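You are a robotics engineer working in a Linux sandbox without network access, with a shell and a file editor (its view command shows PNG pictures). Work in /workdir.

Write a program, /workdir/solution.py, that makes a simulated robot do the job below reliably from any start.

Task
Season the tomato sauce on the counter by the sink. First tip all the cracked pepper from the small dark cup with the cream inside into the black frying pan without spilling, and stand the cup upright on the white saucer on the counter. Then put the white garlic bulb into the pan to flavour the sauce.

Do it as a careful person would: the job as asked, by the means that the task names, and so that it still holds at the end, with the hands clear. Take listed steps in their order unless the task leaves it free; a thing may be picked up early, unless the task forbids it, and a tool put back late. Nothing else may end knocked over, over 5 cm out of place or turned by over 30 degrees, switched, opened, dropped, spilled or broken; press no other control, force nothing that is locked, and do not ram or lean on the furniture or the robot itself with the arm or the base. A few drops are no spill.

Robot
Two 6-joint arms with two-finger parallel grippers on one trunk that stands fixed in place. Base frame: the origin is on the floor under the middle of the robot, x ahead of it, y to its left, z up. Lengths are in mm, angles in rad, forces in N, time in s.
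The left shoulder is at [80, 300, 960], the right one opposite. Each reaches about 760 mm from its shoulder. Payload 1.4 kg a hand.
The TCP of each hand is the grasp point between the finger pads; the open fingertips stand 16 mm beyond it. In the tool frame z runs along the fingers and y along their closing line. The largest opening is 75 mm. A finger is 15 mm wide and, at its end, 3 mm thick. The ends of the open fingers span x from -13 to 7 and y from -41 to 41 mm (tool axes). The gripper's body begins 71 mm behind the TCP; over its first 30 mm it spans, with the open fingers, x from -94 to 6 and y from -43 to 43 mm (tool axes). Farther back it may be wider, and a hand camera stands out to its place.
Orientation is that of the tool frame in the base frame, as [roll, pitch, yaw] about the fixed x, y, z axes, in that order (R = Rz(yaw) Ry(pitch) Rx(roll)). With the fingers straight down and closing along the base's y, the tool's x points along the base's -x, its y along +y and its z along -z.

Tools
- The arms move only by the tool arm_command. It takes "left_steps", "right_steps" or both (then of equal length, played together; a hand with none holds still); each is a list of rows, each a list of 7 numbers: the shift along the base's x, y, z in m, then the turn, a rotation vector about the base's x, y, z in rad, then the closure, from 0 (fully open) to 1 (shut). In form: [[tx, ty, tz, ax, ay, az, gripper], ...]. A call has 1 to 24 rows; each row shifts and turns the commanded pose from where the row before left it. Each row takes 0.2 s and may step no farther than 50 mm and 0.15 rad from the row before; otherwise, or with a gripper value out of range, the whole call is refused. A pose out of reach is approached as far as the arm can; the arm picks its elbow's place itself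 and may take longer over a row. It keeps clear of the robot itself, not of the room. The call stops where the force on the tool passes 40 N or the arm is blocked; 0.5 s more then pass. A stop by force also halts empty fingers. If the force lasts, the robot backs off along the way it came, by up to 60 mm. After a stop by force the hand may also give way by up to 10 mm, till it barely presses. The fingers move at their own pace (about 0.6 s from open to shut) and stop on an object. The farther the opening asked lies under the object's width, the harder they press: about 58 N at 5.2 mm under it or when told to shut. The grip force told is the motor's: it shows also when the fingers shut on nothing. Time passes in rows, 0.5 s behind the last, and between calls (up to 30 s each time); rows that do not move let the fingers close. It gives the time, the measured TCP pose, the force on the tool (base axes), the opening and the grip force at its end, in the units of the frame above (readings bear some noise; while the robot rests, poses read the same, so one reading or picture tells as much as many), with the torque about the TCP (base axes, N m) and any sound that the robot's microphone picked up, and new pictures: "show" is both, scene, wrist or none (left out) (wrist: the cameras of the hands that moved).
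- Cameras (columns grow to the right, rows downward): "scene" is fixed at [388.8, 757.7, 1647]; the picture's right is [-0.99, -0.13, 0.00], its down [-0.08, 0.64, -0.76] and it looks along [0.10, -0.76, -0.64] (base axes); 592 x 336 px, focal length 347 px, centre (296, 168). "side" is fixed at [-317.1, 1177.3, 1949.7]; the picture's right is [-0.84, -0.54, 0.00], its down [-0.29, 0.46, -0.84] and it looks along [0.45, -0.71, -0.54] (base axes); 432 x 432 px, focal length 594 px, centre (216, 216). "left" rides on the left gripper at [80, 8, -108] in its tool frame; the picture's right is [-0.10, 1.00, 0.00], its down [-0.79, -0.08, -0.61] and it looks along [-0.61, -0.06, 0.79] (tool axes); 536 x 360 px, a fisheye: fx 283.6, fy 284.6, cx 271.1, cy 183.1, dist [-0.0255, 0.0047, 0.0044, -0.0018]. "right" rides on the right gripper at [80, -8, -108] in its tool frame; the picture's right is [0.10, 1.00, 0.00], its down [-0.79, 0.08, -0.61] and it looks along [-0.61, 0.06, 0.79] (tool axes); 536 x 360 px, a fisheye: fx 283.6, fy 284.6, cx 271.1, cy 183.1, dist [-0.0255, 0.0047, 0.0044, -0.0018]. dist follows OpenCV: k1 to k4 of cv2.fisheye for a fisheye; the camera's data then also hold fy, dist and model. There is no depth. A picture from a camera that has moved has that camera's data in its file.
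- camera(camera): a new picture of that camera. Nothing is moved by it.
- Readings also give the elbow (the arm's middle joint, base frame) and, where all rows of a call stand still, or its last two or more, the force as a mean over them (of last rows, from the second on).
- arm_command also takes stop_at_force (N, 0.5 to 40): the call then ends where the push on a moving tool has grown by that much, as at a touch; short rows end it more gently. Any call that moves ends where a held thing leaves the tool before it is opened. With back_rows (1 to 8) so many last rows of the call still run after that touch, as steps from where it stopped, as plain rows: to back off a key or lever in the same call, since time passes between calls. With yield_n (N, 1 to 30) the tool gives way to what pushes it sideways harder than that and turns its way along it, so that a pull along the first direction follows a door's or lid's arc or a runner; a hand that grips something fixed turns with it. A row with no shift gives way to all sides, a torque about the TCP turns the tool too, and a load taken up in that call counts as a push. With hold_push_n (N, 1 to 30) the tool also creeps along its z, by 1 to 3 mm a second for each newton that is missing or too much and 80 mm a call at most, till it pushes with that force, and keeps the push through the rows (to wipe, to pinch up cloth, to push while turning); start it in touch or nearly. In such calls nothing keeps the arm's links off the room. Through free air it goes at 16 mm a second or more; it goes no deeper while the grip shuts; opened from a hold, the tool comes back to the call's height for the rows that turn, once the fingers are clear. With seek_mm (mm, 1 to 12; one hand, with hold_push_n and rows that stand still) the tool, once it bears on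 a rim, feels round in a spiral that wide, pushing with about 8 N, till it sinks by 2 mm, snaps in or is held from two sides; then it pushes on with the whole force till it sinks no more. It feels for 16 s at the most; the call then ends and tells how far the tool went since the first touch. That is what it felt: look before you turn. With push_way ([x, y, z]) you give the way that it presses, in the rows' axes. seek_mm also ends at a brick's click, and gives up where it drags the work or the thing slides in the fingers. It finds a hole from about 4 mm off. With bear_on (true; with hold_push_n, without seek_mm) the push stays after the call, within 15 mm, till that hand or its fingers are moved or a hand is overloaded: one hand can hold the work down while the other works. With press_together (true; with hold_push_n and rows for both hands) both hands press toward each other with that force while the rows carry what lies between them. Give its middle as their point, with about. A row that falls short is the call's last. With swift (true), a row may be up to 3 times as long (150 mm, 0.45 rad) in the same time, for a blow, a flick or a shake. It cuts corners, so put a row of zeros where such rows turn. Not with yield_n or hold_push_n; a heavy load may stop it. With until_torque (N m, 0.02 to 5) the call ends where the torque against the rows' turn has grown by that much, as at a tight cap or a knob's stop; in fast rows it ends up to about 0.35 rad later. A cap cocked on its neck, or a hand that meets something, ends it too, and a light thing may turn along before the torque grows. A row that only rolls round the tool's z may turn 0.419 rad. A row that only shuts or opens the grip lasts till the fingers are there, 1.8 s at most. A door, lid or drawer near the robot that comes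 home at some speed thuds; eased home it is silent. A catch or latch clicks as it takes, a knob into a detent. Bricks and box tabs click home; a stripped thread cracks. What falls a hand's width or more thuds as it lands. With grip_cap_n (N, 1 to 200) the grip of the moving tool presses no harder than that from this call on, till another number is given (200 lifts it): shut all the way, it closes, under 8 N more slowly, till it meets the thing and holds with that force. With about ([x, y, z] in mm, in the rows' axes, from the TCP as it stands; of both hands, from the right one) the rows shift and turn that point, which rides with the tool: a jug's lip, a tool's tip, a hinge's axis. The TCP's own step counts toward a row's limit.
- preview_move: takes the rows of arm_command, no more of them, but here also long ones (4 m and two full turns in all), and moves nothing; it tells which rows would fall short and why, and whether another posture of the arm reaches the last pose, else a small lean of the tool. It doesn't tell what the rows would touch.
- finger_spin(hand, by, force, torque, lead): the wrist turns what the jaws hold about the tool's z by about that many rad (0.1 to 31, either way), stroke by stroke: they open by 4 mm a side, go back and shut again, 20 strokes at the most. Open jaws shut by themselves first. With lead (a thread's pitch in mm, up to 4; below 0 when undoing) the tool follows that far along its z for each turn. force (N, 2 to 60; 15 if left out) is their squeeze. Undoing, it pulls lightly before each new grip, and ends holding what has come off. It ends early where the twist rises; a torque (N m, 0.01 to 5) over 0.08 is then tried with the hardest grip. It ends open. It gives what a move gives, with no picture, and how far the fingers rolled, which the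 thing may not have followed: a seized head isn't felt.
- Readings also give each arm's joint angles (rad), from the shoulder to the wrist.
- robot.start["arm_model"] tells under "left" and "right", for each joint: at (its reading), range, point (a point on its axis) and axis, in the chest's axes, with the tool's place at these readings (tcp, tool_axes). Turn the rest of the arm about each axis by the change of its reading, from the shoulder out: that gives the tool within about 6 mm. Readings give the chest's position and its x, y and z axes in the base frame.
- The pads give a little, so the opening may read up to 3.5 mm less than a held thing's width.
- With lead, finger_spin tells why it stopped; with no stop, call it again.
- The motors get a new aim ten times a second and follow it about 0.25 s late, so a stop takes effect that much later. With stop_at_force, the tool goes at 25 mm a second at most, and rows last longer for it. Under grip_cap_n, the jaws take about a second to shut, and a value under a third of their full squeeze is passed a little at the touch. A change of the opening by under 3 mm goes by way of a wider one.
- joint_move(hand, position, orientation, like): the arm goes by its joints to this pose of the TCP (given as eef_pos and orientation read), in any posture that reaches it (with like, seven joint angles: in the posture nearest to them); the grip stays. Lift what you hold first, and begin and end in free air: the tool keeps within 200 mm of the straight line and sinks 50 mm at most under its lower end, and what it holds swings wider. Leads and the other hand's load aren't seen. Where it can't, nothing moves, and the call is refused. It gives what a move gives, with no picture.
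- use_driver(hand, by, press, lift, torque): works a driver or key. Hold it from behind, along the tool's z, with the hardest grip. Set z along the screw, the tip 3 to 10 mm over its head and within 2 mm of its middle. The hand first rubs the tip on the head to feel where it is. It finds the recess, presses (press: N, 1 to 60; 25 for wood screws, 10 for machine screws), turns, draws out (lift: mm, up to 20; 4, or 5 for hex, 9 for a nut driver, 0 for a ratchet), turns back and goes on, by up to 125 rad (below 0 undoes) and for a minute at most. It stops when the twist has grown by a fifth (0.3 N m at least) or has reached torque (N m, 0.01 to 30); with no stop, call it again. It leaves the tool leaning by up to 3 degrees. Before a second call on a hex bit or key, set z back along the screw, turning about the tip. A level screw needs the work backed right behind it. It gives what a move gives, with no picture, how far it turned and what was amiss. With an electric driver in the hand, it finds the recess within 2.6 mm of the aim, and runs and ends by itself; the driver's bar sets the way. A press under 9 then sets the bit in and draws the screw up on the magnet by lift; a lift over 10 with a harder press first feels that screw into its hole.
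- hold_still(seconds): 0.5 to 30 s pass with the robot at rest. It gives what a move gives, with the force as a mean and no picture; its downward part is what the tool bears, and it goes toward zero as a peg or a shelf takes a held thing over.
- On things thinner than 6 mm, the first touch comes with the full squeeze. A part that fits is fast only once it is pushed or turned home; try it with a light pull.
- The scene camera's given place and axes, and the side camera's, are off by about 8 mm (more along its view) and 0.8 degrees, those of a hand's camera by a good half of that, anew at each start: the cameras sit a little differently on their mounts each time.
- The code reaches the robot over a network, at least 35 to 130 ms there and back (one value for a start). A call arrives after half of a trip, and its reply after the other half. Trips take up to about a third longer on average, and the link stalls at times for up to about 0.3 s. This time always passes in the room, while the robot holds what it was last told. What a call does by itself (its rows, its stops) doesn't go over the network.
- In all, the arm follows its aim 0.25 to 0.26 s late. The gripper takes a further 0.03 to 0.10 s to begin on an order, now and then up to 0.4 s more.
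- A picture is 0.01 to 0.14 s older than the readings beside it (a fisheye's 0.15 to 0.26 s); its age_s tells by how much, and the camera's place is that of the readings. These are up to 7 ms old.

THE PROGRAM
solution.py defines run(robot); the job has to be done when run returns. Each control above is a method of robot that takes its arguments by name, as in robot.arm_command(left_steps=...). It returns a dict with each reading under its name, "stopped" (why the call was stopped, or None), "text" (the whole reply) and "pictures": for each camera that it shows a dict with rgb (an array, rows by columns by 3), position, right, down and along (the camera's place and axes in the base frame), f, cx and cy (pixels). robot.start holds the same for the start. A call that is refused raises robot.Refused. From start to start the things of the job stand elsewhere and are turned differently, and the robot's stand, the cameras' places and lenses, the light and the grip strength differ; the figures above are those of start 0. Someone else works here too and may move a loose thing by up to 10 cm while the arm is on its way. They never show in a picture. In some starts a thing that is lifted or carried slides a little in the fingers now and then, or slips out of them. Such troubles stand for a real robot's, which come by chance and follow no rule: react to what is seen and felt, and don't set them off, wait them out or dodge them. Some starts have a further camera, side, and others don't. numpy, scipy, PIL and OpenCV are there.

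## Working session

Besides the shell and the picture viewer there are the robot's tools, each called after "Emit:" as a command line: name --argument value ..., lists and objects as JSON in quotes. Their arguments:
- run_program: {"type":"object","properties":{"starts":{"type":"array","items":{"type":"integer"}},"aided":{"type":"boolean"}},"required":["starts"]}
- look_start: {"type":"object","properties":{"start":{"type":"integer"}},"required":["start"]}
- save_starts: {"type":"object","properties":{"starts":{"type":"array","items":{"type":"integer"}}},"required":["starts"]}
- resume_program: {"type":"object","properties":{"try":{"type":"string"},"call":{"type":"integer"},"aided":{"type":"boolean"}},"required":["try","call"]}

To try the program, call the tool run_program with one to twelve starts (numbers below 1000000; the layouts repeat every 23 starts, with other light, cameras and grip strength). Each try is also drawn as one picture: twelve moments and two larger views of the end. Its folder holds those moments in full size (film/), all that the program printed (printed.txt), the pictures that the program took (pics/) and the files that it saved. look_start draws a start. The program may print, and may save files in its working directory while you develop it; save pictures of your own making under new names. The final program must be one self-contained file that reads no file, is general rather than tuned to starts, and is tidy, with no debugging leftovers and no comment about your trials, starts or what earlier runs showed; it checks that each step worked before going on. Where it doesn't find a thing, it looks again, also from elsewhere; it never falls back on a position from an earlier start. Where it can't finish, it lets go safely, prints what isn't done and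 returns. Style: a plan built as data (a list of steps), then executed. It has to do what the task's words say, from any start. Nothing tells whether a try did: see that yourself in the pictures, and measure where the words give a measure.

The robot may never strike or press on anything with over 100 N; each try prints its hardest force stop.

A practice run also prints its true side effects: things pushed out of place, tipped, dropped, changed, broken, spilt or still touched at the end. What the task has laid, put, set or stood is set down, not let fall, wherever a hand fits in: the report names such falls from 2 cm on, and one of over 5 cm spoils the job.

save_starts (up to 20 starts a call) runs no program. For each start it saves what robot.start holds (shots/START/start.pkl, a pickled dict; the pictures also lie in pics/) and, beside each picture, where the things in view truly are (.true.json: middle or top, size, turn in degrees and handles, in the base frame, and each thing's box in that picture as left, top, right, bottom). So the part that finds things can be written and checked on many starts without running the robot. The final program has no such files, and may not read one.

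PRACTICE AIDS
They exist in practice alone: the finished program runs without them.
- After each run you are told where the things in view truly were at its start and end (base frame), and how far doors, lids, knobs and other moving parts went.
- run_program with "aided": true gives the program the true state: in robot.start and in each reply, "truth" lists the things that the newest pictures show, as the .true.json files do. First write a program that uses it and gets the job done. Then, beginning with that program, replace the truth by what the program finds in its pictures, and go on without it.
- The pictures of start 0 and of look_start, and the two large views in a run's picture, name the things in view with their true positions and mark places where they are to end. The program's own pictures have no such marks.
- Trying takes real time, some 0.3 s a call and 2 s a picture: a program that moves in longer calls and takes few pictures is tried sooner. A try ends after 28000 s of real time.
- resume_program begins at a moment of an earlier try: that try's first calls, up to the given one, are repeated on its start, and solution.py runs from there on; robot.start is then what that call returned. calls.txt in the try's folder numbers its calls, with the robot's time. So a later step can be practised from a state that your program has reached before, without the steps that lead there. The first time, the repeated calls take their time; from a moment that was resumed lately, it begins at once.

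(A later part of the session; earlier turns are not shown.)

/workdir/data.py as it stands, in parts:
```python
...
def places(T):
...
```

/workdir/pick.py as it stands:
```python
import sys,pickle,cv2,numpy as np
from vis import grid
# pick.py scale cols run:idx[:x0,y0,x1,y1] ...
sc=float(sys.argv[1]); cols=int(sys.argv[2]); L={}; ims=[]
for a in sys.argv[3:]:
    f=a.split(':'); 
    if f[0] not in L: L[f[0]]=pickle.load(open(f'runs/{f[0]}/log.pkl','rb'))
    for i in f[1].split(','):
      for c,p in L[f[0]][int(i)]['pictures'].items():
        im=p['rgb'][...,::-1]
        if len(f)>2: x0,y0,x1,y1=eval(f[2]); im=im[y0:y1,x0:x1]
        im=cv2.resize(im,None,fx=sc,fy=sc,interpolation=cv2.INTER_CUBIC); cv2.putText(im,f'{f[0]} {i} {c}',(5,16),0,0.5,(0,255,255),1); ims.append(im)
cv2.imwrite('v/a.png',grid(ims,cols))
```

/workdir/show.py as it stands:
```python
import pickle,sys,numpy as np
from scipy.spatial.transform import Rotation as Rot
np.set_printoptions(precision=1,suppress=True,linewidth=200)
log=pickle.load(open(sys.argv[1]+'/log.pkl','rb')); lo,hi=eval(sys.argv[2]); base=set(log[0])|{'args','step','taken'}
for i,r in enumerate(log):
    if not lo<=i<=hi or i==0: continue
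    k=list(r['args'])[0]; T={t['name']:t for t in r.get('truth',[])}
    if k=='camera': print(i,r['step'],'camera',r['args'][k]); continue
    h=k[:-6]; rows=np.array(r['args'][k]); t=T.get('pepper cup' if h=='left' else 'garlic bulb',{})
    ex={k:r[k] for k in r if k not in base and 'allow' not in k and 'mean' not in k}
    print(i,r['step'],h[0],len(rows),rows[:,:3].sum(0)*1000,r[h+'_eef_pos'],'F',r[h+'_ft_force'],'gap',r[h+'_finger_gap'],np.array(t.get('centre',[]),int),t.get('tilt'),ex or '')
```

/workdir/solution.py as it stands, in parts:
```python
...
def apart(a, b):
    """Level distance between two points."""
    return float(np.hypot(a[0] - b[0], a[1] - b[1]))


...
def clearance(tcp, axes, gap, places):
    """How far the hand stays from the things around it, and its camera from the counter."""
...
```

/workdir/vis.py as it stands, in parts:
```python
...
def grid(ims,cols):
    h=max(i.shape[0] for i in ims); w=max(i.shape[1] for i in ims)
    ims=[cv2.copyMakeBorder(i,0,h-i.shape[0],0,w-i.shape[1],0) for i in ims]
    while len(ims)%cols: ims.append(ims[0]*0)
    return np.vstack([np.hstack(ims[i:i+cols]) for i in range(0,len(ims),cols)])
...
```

Emit:
run_program --starts '[11,12,13,14,15,16,17,18,19,20,21,22]' --aided true

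```text
start 11: the program ran to its end; ended at 99 s after 70 calls; force stops 0; side effects: none; picture: runs/009_start11/film.png
truly, at the start (base frame, mm): pepper cup middle [660.0, 283.0, 895.0], turned -90.0 degrees; frying pan middle [690.0, -7.0, 928.0], turned -35.0 degrees; saucer middle [510.0, 333.0, 882.0], turned -90.0 degrees; garlic bulb middle [580.0, -164.0, 896.0], turned -90.0 degrees; dishwasher start button middle [412.0, -230.0, 751.0], slid to -0.0 (shut 0.0, open 2.0); dishwasher power button middle [412.0, 110.0, 751.0], slid to -0.0 (shut 0.0, open 2.0); dishwasher program dial middle [403.0, 50.0, 757.0], turned to 0.0 degrees (shut 0.0, open 240.0); sponge middle [750.0, 380.0, 886.0]
truly, at the end (base frame, mm): pepper cup middle [520.0, 338.0, 909.0], turned -72.0 degrees; frying pan middle [690.0, -7.0, 928.0], turned -35.0 degrees; saucer middle [510.0, 333.0, 882.0], turned -90.0 degrees; garlic bulb middle [549.0, 34.0, 909.0], turned -105.0 degrees; lower oven mode dial middle [384.0, -529.0, 989.0], turned to 0.0 degrees (shut 0.0, open 270.0); dishwasher start button middle [412.0, -230.0, 751.0], slid to -0.0 (shut 0.0, open 2.0); dishwasher power button middle [412.0, 110.0, 751.0], slid to -0.0 (shut 0.0, open 2.0); dishwasher program dial middle [403.0, 50.0, 757.0], turned to 0.0 degrees (shut 0.0, open 240.0)
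truly, parts that move: dishwasher start button slides from 0 (shut) to 2 (open) mm: -0 at the start, -0 to -0 on the way, -0 at the end; dishwasher power button slides from 0 (shut) to 2 (open) mm: -0 at the start, -0 to -0 on the way, -0 at the end; dishwasher program dial turns from 0 (shut) to 240 (open) degrees: 0 at the start, 0 to 0 on the way, 0 at the end; lower oven mode dial turns from 0 (shut) to 270 (open) degrees: 0 at the start, 0 to 0 on the way, 0 at the end; dish soap pump slides from 0 (shut) to 13 (open) mm: -0 at the start, -0 to -0 on the way, -0 at the end; tap lever turns from 0 (shut) to 40 (open) degrees: 0 at the start, 0 to 0 on the way, 0 at the end; dishwasher door turns from 0 (shut) to 88 (open) degrees: -0 at the start, -0 to -0 on the way, -0 at the end
Could not stand the cup on the saucer: the saucer is not seen where it was expected.
Done: the pepper is in the pan.
Done: the cup stands on the saucer.
Done: the garlic is in the pan.

start 12: the program ran to its end; ended at 153 s after 112 calls; force stops 0; side effects: none; picture: runs/009_start12/film.png
truly, at the start (base frame, mm): pepper cup middle [679.0, 93.0, 895.0], turned 90.0 degrees; frying pan middle [640.0, -245.0, 928.0], turned -35.0 degrees; saucer middle [448.0, 227.0, 882.0], turned 103.0 degrees; garlic bulb middle [520.0, -385.0, 896.0], turned -90.0 degrees; dishwasher start button middle [362.0, -380.0, 751.0], slid to -0.0 (shut 0.0, open 2.0); dishwasher program dial middle [353.0, -100.0, 757.0], turned to 0.0 degrees (shut 0.0, open 240.0); dishwasher power button middle [362.0, -40.0, 751.0], slid to -0.0 (shut 0.0, open 2.0); sponge middle [700.0, 230.0, 886.0]
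truly, at the end (base frame, mm): pepper cup middle [452.0, 228.0, 909.0], turned 95.0 degrees; frying pan middle [640.0, -245.0, 928.0], turned -35.0 degrees; saucer middle [448.0, 227.0, 882.0], turned 103.0 degrees; garlic bulb middle [505.0, -179.0, 908.0], turned -69.0 degrees; dishwasher program dial middle [353.0, -100.0, 757.0], turned to 0.0 degrees (shut 0.0, open 240.0); dishwasher start button middle [362.0, -380.0, 751.0], slid to -0.0 (shut 0.0, open 2.0); dishwasher power button middle [362.0, -40.0, 751.0], slid to -0.0 (shut 0.0, open 2.0); sponge middle [700.0, 230.0, 886.0]
truly, parts that move: dishwasher start button slides from 0 (shut) to 2 (open) mm: -0 at the start, -0 to -0 on the way, -0 at the end; dishwasher program dial turns from 0 (shut) to 240 (open) degrees: 0 at the start, 0 to 0 on the way, 0 at the end; dishwasher power button slides from 0 (shut) to 2 (open) mm: -0 at the start, -0 to -0 on the way, -0 at the end; dish soap pump slides from 0 (shut) to 13 (open) mm: -0 at the start, -0 to -0 on the way, -0 at the end; dishwasher door turns from 0 (shut) to 88 (open) degrees: -0 at the start, -0 to -0 on the way, -0 at the end
Could not pick up the cup: the cup is not seen where it was expected.
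Could not pick up the cup: the cup is not seen where it was expected.
Could not pick up the cup: the cup is not seen where it was expected.
Could not pick up the cup: the cup is not seen where it was expected.
Could not pick up the cup: the cup is not seen where it was expected.
Done: the pepper is in the pan.
Done: the cup stands on the saucer.
Done: the garlic is in the pan.

start 13: the program ran to its end; ended at 177 s after 116 calls; force stops 3, the hardest at 43 N; side effects: pan was pushed out of place; picture: runs/009_start13/film.png
truly, at the start (base frame, mm): pepper cup middle [699.0, 225.0, 895.0], turned 7.0 degrees; frying pan middle [653.0, -120.0, 928.0], turned -35.0 degrees; saucer middle [465.0, 335.0, 882.0], turned 79.0 degrees; garlic bulb middle [533.0, -260.0, 896.0], turned -90.0 degrees; dishwasher start button middle [312.0, -280.0, 751.0], slid to -0.0 (shut 0.0, open 2.0)
truly, at the end (base frame, mm): pepper cup middle [463.0, 337.0, 909.0], turned 41.0 degrees; frying pan middle [597.0, -200.0, 928.0], turned -35.0 degrees; saucer middle [465.0, 335.0, 882.0], turned 79.0 degrees; garlic bulb middle [435.0, -288.0, 896.0], turned -92.0 degrees; sponge middle [650.0, 330.0, 886.0]; dishwasher program dial middle [303.0, 0.0, 757.0], turned to 0.0 degrees (shut 0.0, open 240.0)
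truly, parts that move: dishwasher start button slides from 0 (shut) to 2 (open) mm: -0 at the start, -0 to -0 on the way, -0 at the end; dishwasher power button slides from 0 (shut) to 2 (open) mm: -0 at the start, -0 to -0 on the way, -0 at the end; dishwasher program dial turns from 0 (shut) to 240 (open) degrees: 0 at the start, 0 to 0 on the way, 0 at the end; dish soap pump slides from 0 (shut) to 13 (open) mm: -0 at the start, -0 to -0 on the way, -0 at the end
Could not tip the pepper into the pan: the pan is not seen under the cup.
Could not pick up the garlic: the fingers missed the garlic.
Could not pick up the garlic: the garlic slipped out of the fingers.
Could not pick up the garlic: the garlic slipped out of the fingers.
Could not pick up the garlic: the fingers missed the garlic.
Could not pick up the garlic: the right arm was stopped: stopped in row 2 (right hand): the force on the tool passed its limit at 40 N (the readings are from after the stop); the commanded pose is now the measured one.
Could not pick up the garlic: the right arm was stopped: stopped in row 2 (right hand): the force on the tool passed its limit at 43 N (the readings are from after the stop); the commanded pose is now the measured one.
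Could not pick up the garlic: the right arm was stopped: stopped in row 2 (right hand): the force on the tool passed its limit at 43 N (the readings are from after the stop); the commanded pose is now the measured one.
Done: the pepper is in the pan.
Done: the cup stands on the saucer.
NOT done: the garlic is in the pan.

start 14: the program ran to its end; ended at 92 s after 64 calls; force stops 0; side effects: none; picture: runs/009_start14/film.png
truly, at the start (base frame, mm): pepper cup middle [592.0, 295.0, 895.0], turned 6.0 degrees; frying pan middle [596.0, -70.0, 928.0], turned -35.0 degrees; saucer middle [416.0, 270.0, 882.0], turned -90.0 degrees; garlic bulb middle [476.0, -210.0, 896.0], turned -90.0 degrees; dishwasher start button middle [362.0, -230.0, 751.0], slid to -0.0 (shut 0.0, open 2.0); dishwasher power button middle [362.0, 110.0, 751.0], slid to -0.0 (shut 0.0, open 2.0); dishwasher program dial middle [353.0, 50.0, 757.0], turned to 0.0 degrees (shut 0.0, open 240.0); lower oven mode dial middle [334.0, -529.0, 989.0], turned to 0.0 degrees (shut 0.0, open 270.0); sponge middle [700.0, 380.0, 886.0]
truly, at the end (base frame, mm): pepper cup middle [416.0, 269.0, 909.0], turned -27.0 degrees; frying pan middle [596.0, -70.0, 928.0], turned -35.0 degrees; saucer middle [416.0, 270.0, 882.0], turned -90.0 degrees; garlic bulb middle [467.0, -21.0, 909.0], turned -88.0 degrees; lower oven mode dial middle [334.0, -529.0, 989.0], turned to 0.0 degrees (shut 0.0, open 270.0); dishwasher start button middle [362.0, -230.0, 751.0], slid to -0.0 (shut 0.0, open 2.0); dishwasher power button middle [362.0, 110.0, 751.0], slid to -0.0 (shut 0.0, open 2.0); dishwasher program dial middle [353.0, 50.0, 757.0], turned to 0.0 degrees (shut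 0.0, open 240.0); sponge middle [700.0, 380.0, 886.0]
truly, parts that move: dishwasher start button slides from 0 (shut) to 2 (open) mm: -0 at the start, -0 to -0 on the way, -0 at the end; dishwasher power button slides from 0 (shut) to 2 (open) mm: -0 at the start, -0 to -0 on the way, -0 at the end; dishwasher program dial turns from 0 (shut) to 240 (open) degrees: 0 at the start, 0 to 0 on the way, 0 at the end; lower oven mode dial turns from 0 (shut) to 270 (open) degrees: 0 at the start, 0 to 0 on the way, 0 at the end; dish soap pump slides from 0 (shut) to 13 (open) mm: -0 at the start, -0 to -0 on the way, -0 at the end; dishwasher door turns from 0 (shut) to 88 (open) degrees: -0 at the start, -0 to -0 on the way, -0 at the end
Done: the pepper is in the pan.
Done: the cup stands on the saucer.
Done: the garlic is in the pan.

start 15: the program ran to its end; ended at 92 s after 65 calls; force stops 0; side effects: none; picture: runs/009_start15/film.png
truly, at the start (base frame, mm): pepper cup middle [560.0, 235.0, 895.0], turned 61.0 degrees; frying pan middle [585.0, -120.0, 928.0], turned -35.0 degrees; saucer middle [405.0, 220.0, 882.0], turned -90.0 degrees; garlic bulb middle [465.0, -260.0, 896.0], turned -90.0 degrees; dishwasher start button middle [362.0, -280.0, 751.0], slid to -0.0 (shut 0.0, open 2.0); lower oven mode dial middle [334.0, -579.0, 989.0], turned to 0.0 degrees (shut 0.0, open 270.0); dishwasher program dial middle [353.0, 0.0, 757.0], turned to 0.0 degrees (shut 0.0, open 240.0); dishwasher power button middle [362.0, 60.0, 751.0], slid to -0.0 (shut 0.0, open 2.0); sponge middle [700.0, 330.0, 886.0]
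truly, at the end (base frame, mm): pepper cup middle [412.0, 218.0, 909.0], turned 72.0 degrees; frying pan middle [585.0, -120.0, 928.0], turned -35.0 degrees; saucer middle [405.0, 220.0, 882.0], turned -90.0 degrees; garlic bulb middle [460.0, -76.0, 908.0], turned -81.0 degrees; dishwasher start button middle [362.0, -280.0, 751.0], slid to -0.0 (shut 0.0, open 2.0); lower oven mode dial middle [334.0, -579.0, 989.0], turned to 0.0 degrees (shut 0.0, open 270.0); dishwasher power button middle [362.0, 60.0, 751.0], slid to -0.0 (shut 0.0, open 2.0); dishwasher program dial middle [353.0, 0.0, 757.0], turned to 0.0 degrees (shut 0.0, open 240.0); sponge middle [700.0, 330.0, 886.0]
truly, parts that move: dishwasher start button slides from 0 (shut) to 2 (open) mm: -0 at the start, -0 to -0 on the way, -0 at the end; lower oven mode dial turns from 0 (shut) to 270 (open) degrees: 0 at the start, 0 to 0 on the way, 0 at the end; dishwasher program dial turns from 0 (shut) to 240 (open) degrees: 0 at the start, 0 to 0 on the way, 0 at the end; dishwasher power button slides from 0 (shut) to 2 (open) mm: -0 at the start, -0 to -0 on the way, -0 at the end; dish soap pump slides from 0 (shut) to 13 (open) mm: -0 at the start, -0 to -0 on the way, -0 at the end; dishwasher door turns from 0 (shut) to 88 (open) degrees: -0 at the start, -0 to -0 on the way, -0 at the end
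Done: the pepper is in the pan.
Done: the cup stands on the saucer.
Done: the garlic is in the pan.

start 16: the program ran to its end; ended at 128 s after 94 calls; force stops 0; side effects: none; picture: runs/009_start16/film.png
truly, at the start (base frame, mm): pepper cup middle [629.0, 120.0, 895.0], turned -90.0 degrees; frying pan middle [659.0, -170.0, 928.0], turned -35.0 degrees; saucer middle [538.0, 288.0, 882.0], turned -91.0 degrees; garlic bulb middle [539.0, -310.0, 896.0], turned -90.0 degrees; dishwasher start button middle [412.0, -330.0, 751.0], slid to -0.0 (shut 0.0, open 2.0); dishwasher program dial middle [403.0, -50.0, 757.0], turned to 0.0 degrees (shut 0.0, open 240.0); dishwasher power button middle [412.0, 10.0, 751.0], slid to -0.0 (shut 0.0, open 2.0); lower oven mode dial middle [384.0, -629.0, 989.0], turned to 0.0 degrees (shut 0.0, open 270.0); sponge middle [750.0, 280.0, 886.0]
truly, at the end (base frame, mm): pepper cup middle [559.0, 290.0, 909.0], turned -66.0 degrees; frying pan middle [659.0, -170.0, 928.0], turned -35.0 degrees; saucer middle [538.0, 288.0, 882.0], turned -92.0 degrees; garlic bulb middle [539.0, -310.0, 896.0], turned -90.0 degrees; dishwasher start button middle [412.0, -330.0, 751.0], slid to -0.0 (shut 0.0, open 2.0); dishwasher program dial middle [403.0, -50.0, 757.0], turned to 0.0 degrees (shut 0.0, open 240.0); dishwasher power button middle [412.0, 10.0, 751.0], slid to -0.0 (shut 0.0, open 2.0)
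truly, parts that move: dishwasher start button slides from 0 (shut) to 2 (open) mm: -0 at the start, -0 to -0 on the way, -0 at the end; dishwasher program dial turns from 0 (shut) to 240 (open) degrees: 0 at the start, 0 to 0 on the way, 0 at the end; dishwasher power button slides from 0 (shut) to 2 (open) mm: -0 at the start, -0 to -0 on the way, -0 at the end; lower oven mode dial turns from 0 (shut) to 270 (open) degrees: 0 at the start, 0 to 0 on the way, 0 at the end; dish soap pump slides from 0 (shut) to 13 (open) mm: -0 at the start, -0 to -0 on the way, -0 at the end
Could not check the cup: the cup is not seen where it was expected.
Could not pick up the cup: the cup is not seen where it was expected.
Could not pick up the cup: the cup is not seen where it was expected.
Could not pick up the cup: the cup is not seen where it was expected.
Could not pick up the cup: the cup is not seen where it was expected.
Could not pick up the cup: the cup is not seen where it was expected.
Could not pick up the cup: the cup is not seen where it was expected.
Could not pick up the cup: the cup is not seen where it was expected.
Done: the pepper is in the pan.
NOT done: the cup stands on the saucer.
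NOT done: the garlic is in the pan.

start 17: the program ran to its end; ended at 98 s after 67 calls; force stops 0; side effects: none; picture: runs/009_start17/film.png
truly, at the start (base frame, mm): pepper cup middle [682.0, 70.0, 895.0], turned -90.0 degrees; frying pan middle [712.0, -220.0, 928.0], turned -35.0 degrees; saucer middle [462.0, 219.0, 882.0], turned -121.0 degrees; garlic bulb middle [592.0, -360.0, 896.0], turned -90.0 degrees; dishwasher start button middle [362.0, -380.0, 751.0], slid to -0.0 (shut 0.0, open 2.0); dishwasher program dial middle [353.0, -100.0, 757.0], turned to 0.0 degrees (shut 0.0, open 240.0); dishwasher power button middle [362.0, -40.0, 751.0], slid to -0.0 (shut 0.0, open 2.0); sponge middle [700.0, 230.0, 886.0]
truly, at the end (base frame, mm): pepper cup middle [476.0, 221.0, 909.0], turned -87.0 degrees; frying pan middle [712.0, -220.0, 928.0], turned -35.0 degrees; saucer middle [462.0, 219.0, 882.0], turned -121.0 degrees; garlic bulb middle [577.0, -155.0, 909.0], turned -94.0 degrees; dishwasher program dial middle [353.0, -100.0, 757.0], turned to 0.0 degrees (shut 0.0, open 240.0); dishwasher start button middle [362.0, -380.0, 751.0], slid to -0.0 (shut 0.0, open 2.0); dishwasher power button middle [362.0, -40.0, 751.0], slid to -0.0 (shut 0.0, open 2.0); sponge middle [720.0, 232.0, 886.0]
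truly, parts that move: dishwasher start button slides from 0 (shut) to 2 (open) mm: -0 at the start, -0 to -0 on the way, -0 at the end; dishwasher program dial turns from 0 (shut) to 240 (open) degrees: 0 at the start, 0 to 0 on the way, 0 at the end; dishwasher power button slides from 0 (shut) to 2 (open) mm: -0 at the start, -0 to -0 on the way, -0 at the end; dish soap pump slides from 0 (shut) to 13 (open) mm: -0 at the start, -0 to -0 on the way, -0 at the end; tap lever turns from 0 (shut) to 40 (open) degrees: 0 at the start, 0 to 0 on the way, 0 at the end
Could not pick up the cup: the cup is not seen where it was expected.
Done: the pepper is in the pan.
Done: the cup stands on the saucer.
Done: the garlic is in the pan.

start 18: the program ran to its end; ended at 84 s after 58 calls; force stops 0; side effects: none; picture: runs/009_start18/film.png
truly, at the start (base frame, mm): pepper cup middle [628.0, 221.0, 895.0], turned 62.0 degrees; frying pan middle [640.0, -148.0, 928.0], turned -35.0 degrees; saucer middle [460.0, 192.0, 882.0], turned -90.0 degrees; garlic bulb middle [520.0, -288.0, 896.0], turned -90.0 degrees; dishwasher start button middle [362.0, -280.0, 751.0], slid to -0.0 (shut 0.0, open 2.0); dishwasher power button middle [362.0, 60.0, 751.0], slid to -0.0 (shut 0.0, open 2.0); lower oven mode dial middle [334.0, -579.0, 989.0], turned to 0.0 degrees (shut 0.0, open 270.0); dishwasher program dial middle [353.0, 0.0, 757.0], turned to 0.0 degrees (shut 0.0, open 240.0); sponge middle [700.0, 330.0, 886.0]
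truly, at the end (base frame, mm): pepper cup middle [451.0, 189.0, 909.0], turned 31.0 degrees; frying pan middle [640.0, -148.0, 928.0], turned -35.0 degrees; saucer middle [460.0, 192.0, 882.0], turned -90.0 degrees; garlic bulb middle [491.0, -90.0, 907.0], turned -79.0 degrees; dishwasher start button middle [362.0, -280.0, 751.0], slid to -0.0 (shut 0.0, open 2.0); lower oven mode dial middle [334.0, -579.0, 989.0], turned to 0.0 degrees (shut 0.0, open 270.0); dishwasher power button middle [362.0, 60.0, 751.0], slid to -0.0 (shut 0.0, open 2.0); dishwasher program dial middle [353.0, 0.0, 757.0], turned to 0.0 degrees (shut 0.0, open 240.0); sponge middle [700.0, 330.0, 886.0]
truly, parts that move: dishwasher start button slides from 0 (shut) to 2 (open) mm: -0 at the start, -0 to -0 on the way, -0 at the end; dishwasher power button slides from 0 (shut) to 2 (open) mm: -0 at the start, -0 to -0 on the way, -0 at the end; lower oven mode dial turns from 0 (shut) to 270 (open) degrees: 0 at the start, 0 to 0 on the way, 0 at the end; dishwasher program dial turns from 0 (shut) to 240 (open) degrees: 0 at the start, 0 to 0 on the way, 0 at the end; dish soap pump slides from 0 (shut) to 13 (open) mm: -0 at the start, -0 to -0 on the way, -0 at the end; dishwasher door turns from 0 (shut) to 88 (open) degrees: -0 at the start, -0 to -0 on the way, -0 at the end
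Done: the pepper is in the pan.
Done: the cup stands on the saucer.
Done: the garlic is in the pan.

start 19: the program ran to its end; ended at 91 s after 61 calls; force stops 0; side effects: none; picture: runs/009_start19/film.png
truly, at the start (base frame, mm): pepper cup middle [634.0, 178.0, 895.0], turned 165.0 degrees; frying pan middle [630.0, -170.0, 928.0], turned -35.0 degrees; saucer middle [450.0, 170.0, 882.0], turned -90.0 degrees; garlic bulb middle [510.0, -310.0, 896.0], turned -90.0 degrees; dishwasher start button middle [412.0, -330.0, 751.0], slid to -0.0 (shut 0.0, open 2.0); dishwasher program dial middle [403.0, -50.0, 757.0], turned to 0.0 degrees (shut 0.0, open 240.0); dishwasher power button middle [412.0, 10.0, 751.0], slid to -0.0 (shut 0.0, open 2.0); sponge middle [750.0, 280.0, 886.0]
truly, at the end (base frame, mm): pepper cup middle [456.0, 160.0, 909.0], turned -178.0 degrees; frying pan middle [630.0, -170.0, 928.0], turned -35.0 degrees; saucer middle [450.0, 170.0, 882.0], turned -90.0 degrees; garlic bulb middle [503.0, -119.0, 908.0], turned -91.0 degrees; dishwasher start button middle [412.0, -330.0, 751.0], slid to -0.0 (shut 0.0, open 2.0); dishwasher program dial middle [403.0, -50.0, 757.0], turned to 0.0 degrees (shut 0.0, open 240.0); dishwasher power button middle [412.0, 10.0, 751.0], slid to -0.0 (shut 0.0, open 2.0); lower oven mode dial middle [384.0, -629.0, 989.0], turned to 0.0 degrees (shut 0.0, open 270.0)
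truly, parts that move: dishwasher start button slides from 0 (shut) to 2 (open) mm: -0 at the start, -0 to -0 on the way, -0 at the end; dishwasher program dial turns from 0 (shut) to 240 (open) degrees: 0 at the start, 0 to 0 on the way, 0 at the end; dishwasher power button slides from 0 (shut) to 2 (open) mm: -0 at the start, -0 to -0 on the way, -0 at the end; dish soap pump slides from 0 (shut) to 13 (open) mm: -0 at the start, -0 to -0 on the way, -0 at the end; lower oven mode dial turns from 0 (shut) to 270 (open) degrees: 0 at the start, 0 to 0 on the way, 0 at the end; dishwasher door turns from 0 (shut) to 88 (open) degrees: -0 at the start, -0 to -0 on the way, -0 at the end
Done: the pepper is in the pan.
Done: the cup stands on the saucer.
Done: the garlic is in the pan.

start 20: the program ran to its end; ended at 101 s after 78 calls; force stops 0; side effects: none; picture: runs/009_start20/film.png
truly, at the start (base frame, mm): pepper cup middle [578.0, 170.0, 895.0], turned -90.0 degrees; frying pan middle [608.0, -120.0, 928.0], turned -35.0 degrees; saucer middle [457.0, 350.0, 882.0], turned -41.0 degrees; garlic bulb middle [488.0, -260.0, 896.0], turned -90.0 degrees; dishwasher start button middle [362.0, -280.0, 751.0], slid to -0.0 (shut 0.0, open 2.0); dishwasher power button middle [362.0, 60.0, 751.0], slid to -0.0 (shut 0.0, open 2.0); dishwasher program dial middle [353.0, 0.0, 757.0], turned to 0.0 degrees (shut 0.0, open 240.0); sponge middle [700.0, 330.0, 886.0]
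truly, at the end (base frame, mm): pepper cup middle [461.0, 348.0, 909.0], turned -76.0 degrees; frying pan middle [608.0, -120.0, 928.0], turned -35.0 degrees; saucer middle [457.0, 350.0, 882.0], turned -41.0 degrees; garlic bulb middle [475.0, -71.0, 908.0], turned -75.0 degrees; dishwasher start button middle [362.0, -280.0, 751.0], slid to -0.0 (shut 0.0, open 2.0); dishwasher power button middle [362.0, 60.0, 751.0], slid to -0.0 (shut 0.0, open 2.0); lower oven mode dial middle [334.0, -579.0, 989.0], turned to 0.0 degrees (shut 0.0, open 270.0); dishwasher program dial middle [353.0, 0.0, 757.0], turned to 0.0 degrees (shut 0.0, open 240.0); sponge middle [700.0, 330.0, 886.0]
truly, parts that move: dishwasher start button slides from 0 (shut) to 2 (open) mm: -0 at the start, -0 to -0 on the way, -0 at the end; dishwasher power button slides from 0 (shut) to 2 (open) mm: -0 at the start, -0 to -0 on the way, -0 at the end; dishwasher program dial turns from 0 (shut) to 240 (open) degrees: 0 at the start, 0 to 0 on the way, 0 at the end; lower oven mode dial turns from 0 (shut) to 270 (open) degrees: 0 at the start, 0 to 0 on the way, 0 at the end; dish soap pump slides from 0 (shut) to 13 (open) mm: -0 at the start, -0 to -0 on the way, -0 at the end; dishwasher door turns from 0 (shut) to 88 (open) degrees: -0 at the start, -0 to -0 on the way, -0 at the end
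Could not stand the cup on the saucer: the saucer is not seen where it was expected.
Done: the pepper is in the pan.
Done: the cup stands on the saucer.
Done: the garlic is in the pan.

start 21: the program ran to its end; ended at 111 s after 84 calls; force stops 0; side effects: none; picture: runs/009_start21/film.png
truly, at the start (base frame, mm): pepper cup middle [720.0, 170.0, 895.0], turned -90.0 degrees; frying pan middle [750.0, -120.0, 928.0], turned -35.0 degrees; saucer middle [479.0, 311.0, 882.0], turned -77.0 degrees; garlic bulb middle [630.0, -260.0, 896.0], turned -90.0 degrees; dishwasher start button middle [412.0, -280.0, 751.0], slid to -0.0 (shut 0.0, open 2.0); dishwasher power button middle [412.0, 60.0, 751.0], slid to -0.0 (shut 0.0, open 2.0); lower oven mode dial middle [384.0, -579.0, 989.0], turned to 0.0 degrees (shut 0.0, open 270.0); dishwasher program dial middle [403.0, 0.0, 757.0], turned to 0.0 degrees (shut 0.0, open 240.0); sponge middle [750.0, 330.0, 886.0]
truly, at the end (base frame, mm): pepper cup middle [485.0, 319.0, 909.0], turned -65.0 degrees; frying pan middle [750.0, -120.0, 928.0], turned -35.0 degrees; saucer middle [479.0, 311.0, 882.0], turned -77.0 degrees; garlic bulb middle [602.0, -69.0, 907.0], turned -89.0 degrees; dishwasher start button middle [412.0, -280.0, 751.0], slid to -0.0 (shut 0.0, open 2.0); dishwasher power button middle [412.0, 60.0, 751.0], slid to -0.0 (shut 0.0, open 2.0); dishwasher program dial middle [403.0, 0.0, 757.0], turned to 0.0 degrees (shut 0.0, open 240.0)
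truly, parts that move: dishwasher start button slides from 0 (shut) to 2 (open) mm: -0 at the start, -0 to -0 on the way, -0 at the end; dishwasher power button slides from 0 (shut) to 2 (open) mm: -0 at the start, -0 to -0 on the way, -0 at the end; lower oven mode dial turns from 0 (shut) to 270 (open) degrees: 0 at the start, 0 to 0 on the way, 0 at the end; dishwasher program dial turns from 0 (shut) to 240 (open) degrees: 0 at the start, 0 to 0 on the way, 0 at the end; dish soap pump slides from 0 (shut) to 13 (open) mm: -0 at the start, -0 to -0 on the way, -0 at the end
Could not put the garlic into the pan: nothing was felt under the garlic.
Done: the pepper is in the pan.
Done: the cup stands on the saucer.
Done: the garlic is in the pan.

start 22: the program ran to its end; ended at 87 s after 61 calls; force stops 0; side effects: none; picture: runs/009_start22/film.png
truly, at the start (base frame, mm): pepper cup middle [732.0, 183.0, 895.0], turned 172.0 degrees; frying pan middle [659.0, -170.0, 928.0], turned -35.0 degrees; saucer middle [470.0, 237.0, 882.0], turned 79.0 degrees; garlic bulb middle [539.0, -310.0, 896.0], turned -90.0 degrees; dishwasher start button middle [312.0, -330.0, 751.0], slid to -0.0 (shut 0.0, open 2.0); lower oven mode dial middle [284.0, -629.0, 989.0], turned to 0.0 degrees (shut 0.0, open 270.0); dishwasher program dial middle [303.0, -50.0, 757.0], turned to 0.0 degrees (shut 0.0, open 240.0)
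truly, at the end (base frame, mm): pepper cup middle [469.0, 236.0, 909.0], turned 147.0 degrees; frying pan middle [659.0, -170.0, 928.0], turned -35.0 degrees; saucer middle [470.0, 237.0, 882.0], turned 79.0 degrees; garlic bulb middle [531.0, -116.0, 909.0], turned -92.0 degrees; sponge middle [650.0, 280.0, 886.0]; dishwasher program dial middle [303.0, -50.0, 757.0], turned to 0.0 degrees (shut 0.0, open 240.0); lower oven mode dial middle [284.0, -629.0, 989.0], turned to 0.0 degrees (shut 0.0, open 270.0)
truly, parts that move: dishwasher start button slides from 0 (shut) to 2 (open) mm: -0 at the start, -0 to -0 on the way, -0 at the end; lower oven mode dial turns from 0 (shut) to 270 (open) degrees: 0 at the start, 0 to 0 on the way, 0 at the end; dishwasher program dial turns from 0 (shut) to 240 (open) degrees: 0 at the start, 0 to 0 on the way, 0 at the end; dishwasher power button slides from 0 (shut) to 2 (open) mm: -0 at the start, -0 to -0 on the way, -0 at the end; dish soap pump slides from 0 (shut) to 13 (open) mm: -0 at the start, -0 to -0 on the way, -0 at the end; tap lever turns from 0 (shut) to 40 (open) degrees: 0 at the start, 0 to 0 on the way, 0 at the end
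Done: the pepper is in the pan.
Done: the cup stands on the saucer.
Done: the garlic is in the pan.
```

```bash
cd /workdir && cat > moves.py <<'E'
import pickle,sys,glob,numpy as np
np.set_printoptions(precision=0,suppress=True,linewidth=200)
for r in sorted(glob.glob('runs/'+sys.argv[1])):
    log=pickle.load(open(r+'/log.pkl','rb')); P={}
    for i,l in enumerate(log):
        for t in l.get('truth',[]):
            n=t['name']; c=np.array(t['centre'])
            free=n in('frying pan','saucer','sponge') or (n=='garlic bulb' and 'garlic' not in l.get('step',''))
            if free and n in P and np.linalg.norm(c-P[n][0])>2.5: print(r[5:],P[n][1],'->',i,l['step'],list(l['args'])[0],n,c-P[n][0],l.get('left_eef_pos'),l.get('left_ft_force'))
            P[n]=c,i
E
python moves.py '009*'
cat > misses.py <<'E'
import pickle,sys,glob,numpy as np,cv2
from vis import grid
ims=[]
for r in sorted(glob.glob('runs/'+sys.argv[1])):
    log=pickle.load(open(r+'/log.pkl','rb')); n={}
    for i,l in enumerate(log):
        m=[k for k,v in l.get('seen',{}).items() if v is None and k not in('find_sponge','find_wall')]
        if m:
            k=(l['step'],tuple(m)); n[k]=n.get(k,0)+1
            if n[k]>1: continue
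            print(r[5:],i,l['step'],m)
            im=list(l['pictures'].values())[0]['rgb'][:270,50:490,::-1].copy(); cv2.putText(im,f'{r[14:]}:{i} {m}',(5,260),0,0.55,(0,255,255),2); ims.append(im)
if ims: cv2.imwrite('v/a.png',grid(ims[:16],4))
E
python misses.py '009*'
```

```text
009_start13 13 -> 14 pour left_steps frying pan [  2. -26.   0.] [544.1, 35.2, 986.6] [1.1, -1.3, -2.3]
009_start13 49 -> 50 pick_garlic right_steps frying pan [-11. -16.   0.] [341.9, 251.0, 1091.4] [2.8, -0.9, 2.6]
009_start13 60 -> 61 pick_garlic right_steps frying pan [-39. -27.   0.] [341.5, 251.0, 1091.3] [0.3, -0.4, 0.2]
009_start13 72 -> 73 pick_garlic right_steps frying pan [-8. -7.  0.] [341.6, 251.0, 1091.6] [-0.3, 0.0, 0.6]
009_start17 6 -> 7 pick_cup left_steps sponge [20.  1.  3.] [732.7, 236.4, 931.3] [-15.9, 1.3, -1.1]
009_start17 8 -> 9 pick_cup left_steps sponge [ 0.  1. -3.] [732.9, 236.9, 1004.3] [0.7, -0.8, 1.1]
009_start11 30 stand_cup ['saucer']
009_start12 12 pick_cup ['cup']
009_start16 3 locate ['cup']
009_start16 39 check_cup ['cup']
009_start16 44 pick_cup ['cup']
009_start17 8 pick_cup ['cup']
009_start20 28 stand_cup ['saucer']
```

View /workdir/v/a.png

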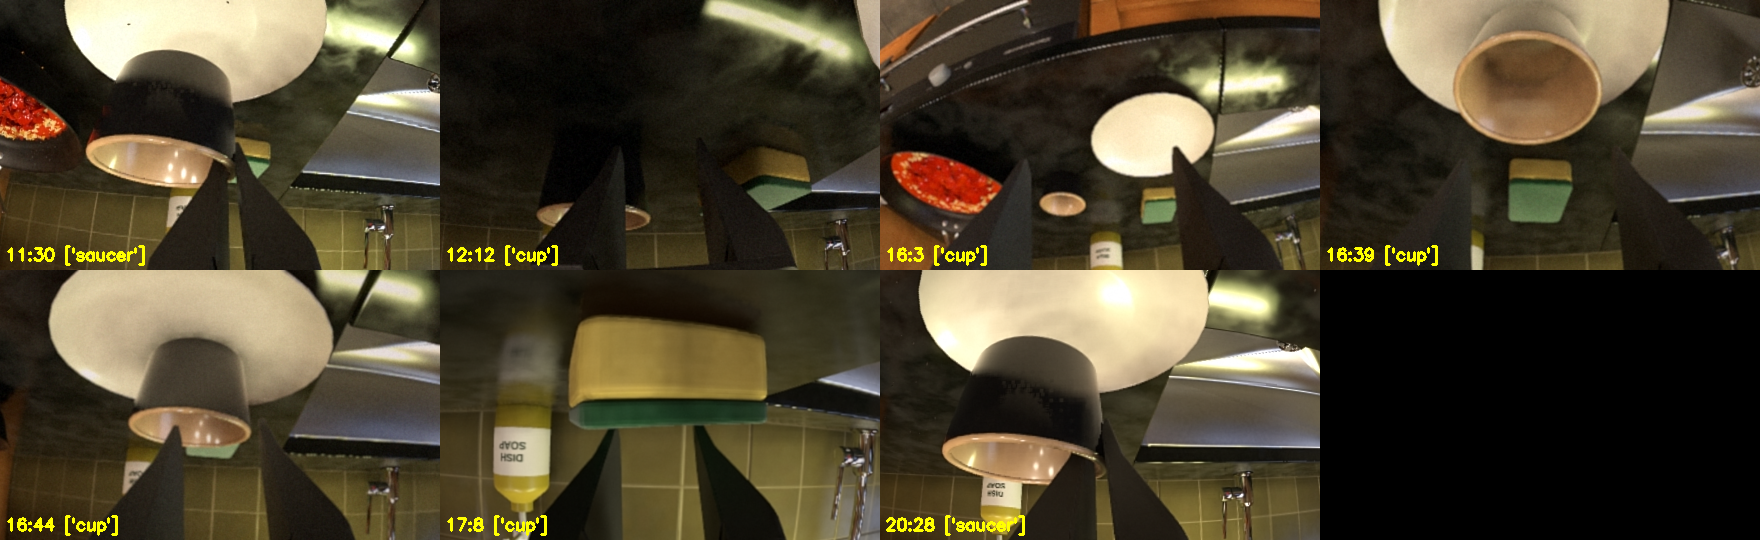

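```bash
cd /workdir && cat > seen.py <<'E'
import pickle,sys,glob,numpy as np
from data import places
np.set_printoptions(precision=0,suppress=True,linewidth=200)
lim=float(sys.argv[2])
for r in sorted(glob.glob('runs/'+sys.argv[1])):
    log=pickle.load(open(r+'/log.pkl','rb')); T={}; out=[]
    for i,l in enumerate(log):
        T.update({t['name']:t for t in l.get('truth',[])}); P=places(T)
        for k,v in l.get('seen',{}).items():
            k=k.replace('find_','')
            if k in P and v is not None and np.linalg.norm(v-P[k])>lim: out.append(f"{i}{l['step'][:6]}:{k}{(v-P[k]).round().astype(int)}")
            if k=='pepper_share': out.append('pep%.2f'%v)
    print(r[14:],' '.join(out[:12]))
E
python seen.py '009*' 35; python show.py runs/009_start13 6,16 | cut -c1-150;  python show.py runs/009_start13 46,62 | cut -c1-150
```

```text
11 3locate:cup[ 78  97 -18] 8pick_c:cup[-27  25  15] pep0.00
12 3locate:cup[-88  12  65] 3locate:sponge[-79  -7  64] 10pick_c:cup[-12  -5 -38] 22locate:cup[-89  16  65] 27pick_c:cup[-12  -5 -38] 33locate:cup[-19 -15 -51] 33locate:saucer[-20  -5 -42] 41locate:cup[-18 -17 -59] 41locate:saucer[-23  -4 -44] 48locate:cup[-21 -14 -45] 48locate:saucer[-17  -5 -40] pep0.00
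13 pep0.00 77locate:garlic[ 29 -15 -62]
14 3locate:sponge[-41  -5  18] pep0.00
15 3locate:cup[-14   8  32] 3locate:sponge[-32  17  31] pep0.00
16 5locate:cup[-5 -8 34] 5locate:sponge[ 18 -16  34]
17 3locate:cup[ 85 141 -64] 11locate:cup[-56  10  26] 11locate:sponge[-40  -6  25] pep0.00
18 18pour:pan[-19   1  32] pep0.00
19 pep0.00
20 3locate:sponge[-56  17  28] pep0.00
21 pep0.00
22 pep0.00
6 pick_cup camera left
7 pick_cup l 8 [ 38.2  -2.4 -60.6] [717.7, 256.4, 901.0] F [7.7, -0.2, -0.2] gap 40.0 [699 225 895] 0 
8 pick_cup l 1 [ 0.1  0.5 -4.1] [717.3, 256.4, 897.7] F [-3.2, -0.3, 2.4] gap 40.0 [699 225 895] 0 
9 pick_cup l 5 [0. 0. 0.] [719.0, 255.9, 898.9] F [2.0, 0.8, 1.3] gap 9.6 [701 228 896] 1 
10 pick_cup camera left
11 pick_cup l 8 [-30.1   2.  107.1] [684.5, 258.9, 983.3] F [-1.2, 0.7, -2.8] gap 8.8 [668 229 978] 2 
12 pick_cup l 1 [-0.1 -0.   8.9] [683.8, 259.6, 989.6] F [7.1, -0.2, -1.4] gap 8.8 [667 230 983] 2 
13 locate camera right
14 pour l 11 [-139.4 -226.8   -3.9] [544.1, 35.2, 986.6] F [1.1, -1.3, -2.3] gap 8.6 [514  14 977] 7 
15 pour l 15 [ 35.5 -69.7  29.3] [583.6, -36.6, 1009.1] F [7.9, -4.1, -2.4] gap 8.6 [568 -43 981] 67 
16 pour camera right
46 pick_garlic r 1 [-7.8 -6.9 -6. ] [536.5, -249.9, 892.7] F [7.6, 3.6, 5.1] gap 75.0 [ 533 -259  896] 0 
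47 pick_garlic r 1 [-7.2 -9.  -3.5] [535.4, -250.8, 892.1] F [7.6, 6.4, 5.4] gap 75.0 [ 533 -259  896] 0 
48 pick_garlic r 5 [0. 0. 0.] [537.9, -245.2, 902.8] F [4.3, 3.8, 5.8] gap 19.0 [ 519 -257  896] 0 
49 pick_garlic r 5 [0. 0. 0.] [539.6, -254.1, 901.5] F [2.7, 2.9, 6.4] gap 44.3 [ 518 -258  896] 0 
50 pick_garlic r 6 [ -0.    0.  103.5] [504.0, -278.3, 962.8] F [-4.1, 0.3, -3.1] gap 44.0 [ 507 -265  896] 0 
51 pick_garlic r 3 [-0.   0.  42.2] [504.2, -278.6, 1014.5] F [0.8, 0.6, -0.5] gap 44.0 [ 507 -265  896] 0 
52 locate r 8 [-174.8   63.5   77.1] [333.3, -218.9, 1090.5] F [1.7, -0.3, 2.0] gap 75.0 [ 507 -265  896] 0 
53 locate camera right
54 pick_garlic r 9 [ 143.2  -49.9 -145.1] [472.8, -268.9, 950.3] F [0.3, 0.5, 2.2] gap 75.0 [ 507 -265  896] 0 
55 pick_garlic camera right
56 pick_garlic r 6 [ 23.1   2.9 -56.4] [499.5, -266.0, 899.7] F [-0.1, -0.2, 2.9] gap 75.0 [ 507 -265  896] 0 
57 pick_garlic r 1 [-2.6 -0.9 -9.5] [504.7, -261.9, 892.2] F [2.1, 1.4, 5.1] gap 75.0 [ 507 -265  896] 0 
58 pick_garlic r 1 [-7.1 -4.3 -3.2] [504.1, -258.9, 888.3] F [6.0, 2.0, 2.6] gap 75.0 [ 507 -265  896] 0 
59 pick_garlic r 1 [-6.6 -6.9  0.2] [499.9, -260.0, 889.6] F [4.9, 5.1, 3.4] gap 75.0 [ 506 -265  896] 0 
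60 pick_garlic r 5 [0. 0. 0.] [510.0, -265.9, 902.4] F [2.2, -0.9, 6.6] gap 51.7 [ 501 -263  899] 16 
61 pick_garlic r 8 [-29.9  -2.3 114. ] [449.5, -277.4, 985.5] F [-4.2, -1.1, -4.0] gap 0.0 [ 478 -280  896] 0 
62 pick_garlic r 5 [0. 0. 0.] [449.1, -277.0, 985.4] F [0.4, 0.4, -0.1] gap 25.0 [ 478 -280  896] 0 
```

```bash
cd /workdir && python - <<'E'
import pickle,numpy as np
from scipy.spatial.transform import Rotation as Rot
import solution as S
from data import places
np.set_printoptions(precision=1,suppress=True,linewidth=200)
log=pickle.load(open('runs/009_start13/log.pkl','rb')); T={}
for i,l in enumerate(log):
    T.update({t['name']:t for t in l.get('truth',[])})
    if i in(12,14,15,43,45,46,47,48,50,56,59):
        h='left' if i<40 else 'right'; A=Rot.from_euler('xyz',l[h+'_orientation']).as_matrix(); p=np.array(l[h+'_eef_pos'])
        print(i,p,'head %.0f lean %.0f'%(np.degrees(np.arctan2(-A[0,1],A[1,1])),np.degrees(np.arccos(-A[2,2]))),'clr %.0f'%S.clearance(p,A,l[h+'_finger_gap'],{'pan':places(T)['pan']}),l[h+'_joint angles'],l.get('sounds',''),places(T)['pan'])
    if i in(13,16,42,44): print(i,l['seen'])
print(log[14]['text'][-300:]); print([k for k in log[14] if k not in log[12]])
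E
ls runs/009_start13/film; python pick.py 0.8 4 009_start13:16,42,44,55,77
```

```text
12 [683.8 259.6 989.6] head -15 lean 48 clr 112 [0.007, 1.047, 0.0, 0.387, 0.897, 1.321, -0.115]  [553.1 -50.  884. ]
13 {'pan': array([540.8, -55.1, 876.5])}
14 [544.1  35.2 986.6] head -48 lean 45 clr 43 [0.436, 0.6, 0.0, 1.164, 0.632, 1.279, -0.288]  [545.3 -92.5 884. ]
15 [ 583.6  -36.6 1009.1] head -76 lean 81 clr 48 [0.473, 0.583, 0.0, 1.662, -0.478, 0.974, -1.103]  [545.3 -92.5 884. ]
16 {'pan': array([541.1, -94.7, 867.4])}
00_0s.png
01_11s.png
02_30s.png
03_48s.png
04_61s.png
05_73s.png
06_89s.png
07_103s.png
08_119s.png
09_134s.png
10_158s.png
11_177s.pngTraceback (most recent call last):
  File "<stdin>", line 12, in <module>
KeyError: 'seen'
```

View /workdir/runs/009_start13/film.png

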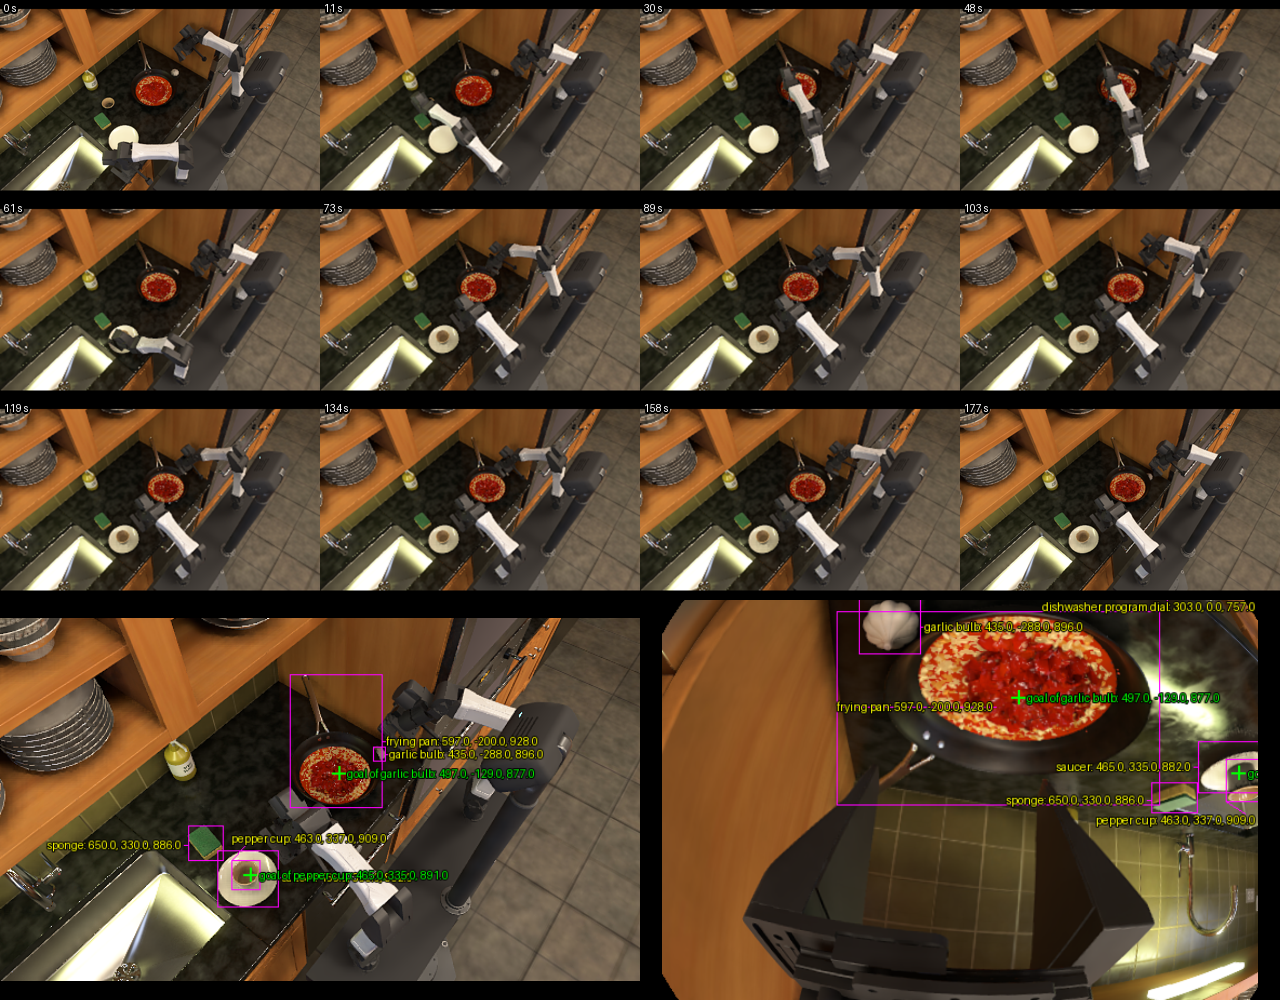

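```bash
cd /workdir && python - <<'E'
import pickle,glob,numpy as np
from scipy.spatial.transform import Rotation as Rot
import solution as S
from data import places
np.set_printoptions(precision=0,suppress=True,linewidth=200)
for r in sorted(glob.glob('runs/00[89]*')):
    log=pickle.load(open(r+'/log.pkl','rb')); T={}; z=[]
    for i,l in enumerate(log):
        T.update({t['name']:t for t in l.get('truth',[])}); z.append(T.get('pepper cup',{}).get('foot_top_z',[0])[0])
        if l.get('step')=='pour' and 'left_steps' in l['args']: print(r[7:8]+r[14:],z[-2:],end='; '); break
print()
log=pickle.load(open('runs/009_start13/log.pkl','rb')); T={}; last=None
for i,l in enumerate(log):
    T.update({t['name']:t for t in l.get('truth',[])})
    if str(T['frying pan'])!=last and i<75: last=str(T['frying pan']); t=T['frying pan']; print(i,t['centre'],t['yaw'],t.get('tilt'),t['size'],places(T)['pan'],'garlic dist %.0f'%S.apart(places(T)['pan'],places(T)['garlic']))
    if i in(44,45,47,56,59):
        h='right'; A=Rot.from_euler('xyz',l[h+'_orientation']).as_matrix(); p=np.array(l[h+'_eef_pos'])
        print('   ',i,p,'head %.0f lean %.0f'%(np.degrees(np.arctan2(-A[0,1],A[1,1])),np.degrees(np.arccos(-A[2,2]))),'clr %.0f'%S.clearance(p,A,l[h+'_finger_gap'],{'pan':places(T)['pan']}))
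    if 'seen' in l and 38<i<60: print('   ',i,l['seen'])
print(log[14]['text'][-200:])
E
```

```text
80 [962.0, 957.0]; 81 [979.0, 936.0]; 810 [959.0, 958.0]; 82 [962.0, 961.0]; 823 [964.0, 956.0]; 83 [957.0, 960.0]; 84 [985.0, 953.0]; 846 [962.0, 952.0]; 85 [987.0, 958.0]; 86 [957.0, 955.0]; 87 [984.0, 958.0]; 88 [958.0, 959.0]; 911 [949.0, 926.0]; 912 [959.0, 955.0]; 913 [956.0, 946.0]; 914 [951.0, 953.0]; 915 [949.0, 949.0]; 916 [948.0, 950.0]; 917 [935.0, 960.0]; 918 [965.0, 957.0]; 919 [939.0, 924.0]; 920 [949.0, 945.0]; 921 [947.0, 940.0]; 922 [954.0, 941.0]; 
0 [653.0, -120.0, 928.0] -35.0 0 [552.0, 307.0, 115.0] [553. -50. 884.] garlic dist 211
14 [655.0, -146.0, 928.0] -26.0 0 [552.0, 307.0, 115.0] [545. -93. 884.] garlic dist 168
    39 {'cup': array([464., 338., 927.]), 'saucer': array([458., 337., 890.]), 'pepper_share': 0.0}
    41 {'pan': array([540., -94., 869.]), 'garlic': array([ 526., -265.,  871.]), 'find_wall': array([ 526., -369.,  850.])}
    43 {'garlic': array([ 527., -264.,  886.])}
    44 [ 533. -259.  905.] head 22 lean 26 clr -7
    45 [ 538. -253.  897.] head 22 lean 29 clr -5
    47 [ 535. -251.  892.] head 24 lean 32 clr -5
48 [655.0, -148.0, 928.0] -25.0 0 [552.0, 307.0, 115.0] [544. -96. 884.] garlic dist 163
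50 [644.0, -164.0, 928.0] -29.0 0 [552.0, 307.0, 115.0] [ 537. -105.  884.] garlic dist 163
    53 {'pan': array([ 530., -107.,  870.]), 'garlic': array([ 497., -268.,  874.])}
    55 {'garlic': array([ 498., -267.,  887.])}
    56 [ 500. -266.  900.] head -4 lean 25 clr -5
    59 [ 500. -260.  890.] head -3 lean 27 clr -4
60 [644.0, -165.0, 928.0] -29.0 0 [552.0, 307.0, 115.0] [ 537. -106.  884.] garlic dist 161
61 [605.0, -192.0, 928.0] -35.0 0 [552.0, 307.0, 115.0] [ 505. -122.  884.] garlic dist 160
71 [604.0, -192.0, 928.0] -35.0 0 [552.0, 307.0, 115.0] [ 504. -122.  884.] garlic dist 160
72 [605.0, -192.0, 928.0] -35.0 0 [552.0, 307.0, 115.0] [ 505. -122.  884.] garlic dist 159
73 [597.0, -199.0, 928.0] -36.0 0 [552.0, 307.0, 115.0] [ 498. -127.  884.] garlic dist 162
4]
right_elbow: [25.9, -310.9, 1218.1]
left joints allow a turn about the tool's z of: [1.745, -2.269]
chest position: [0.0, 0.0, 960.0]
chest axes: [[1.0, 0.0, 0.0], [0.0, 1.0, 0.0], [0.0, 0.0, 1.0]]
```

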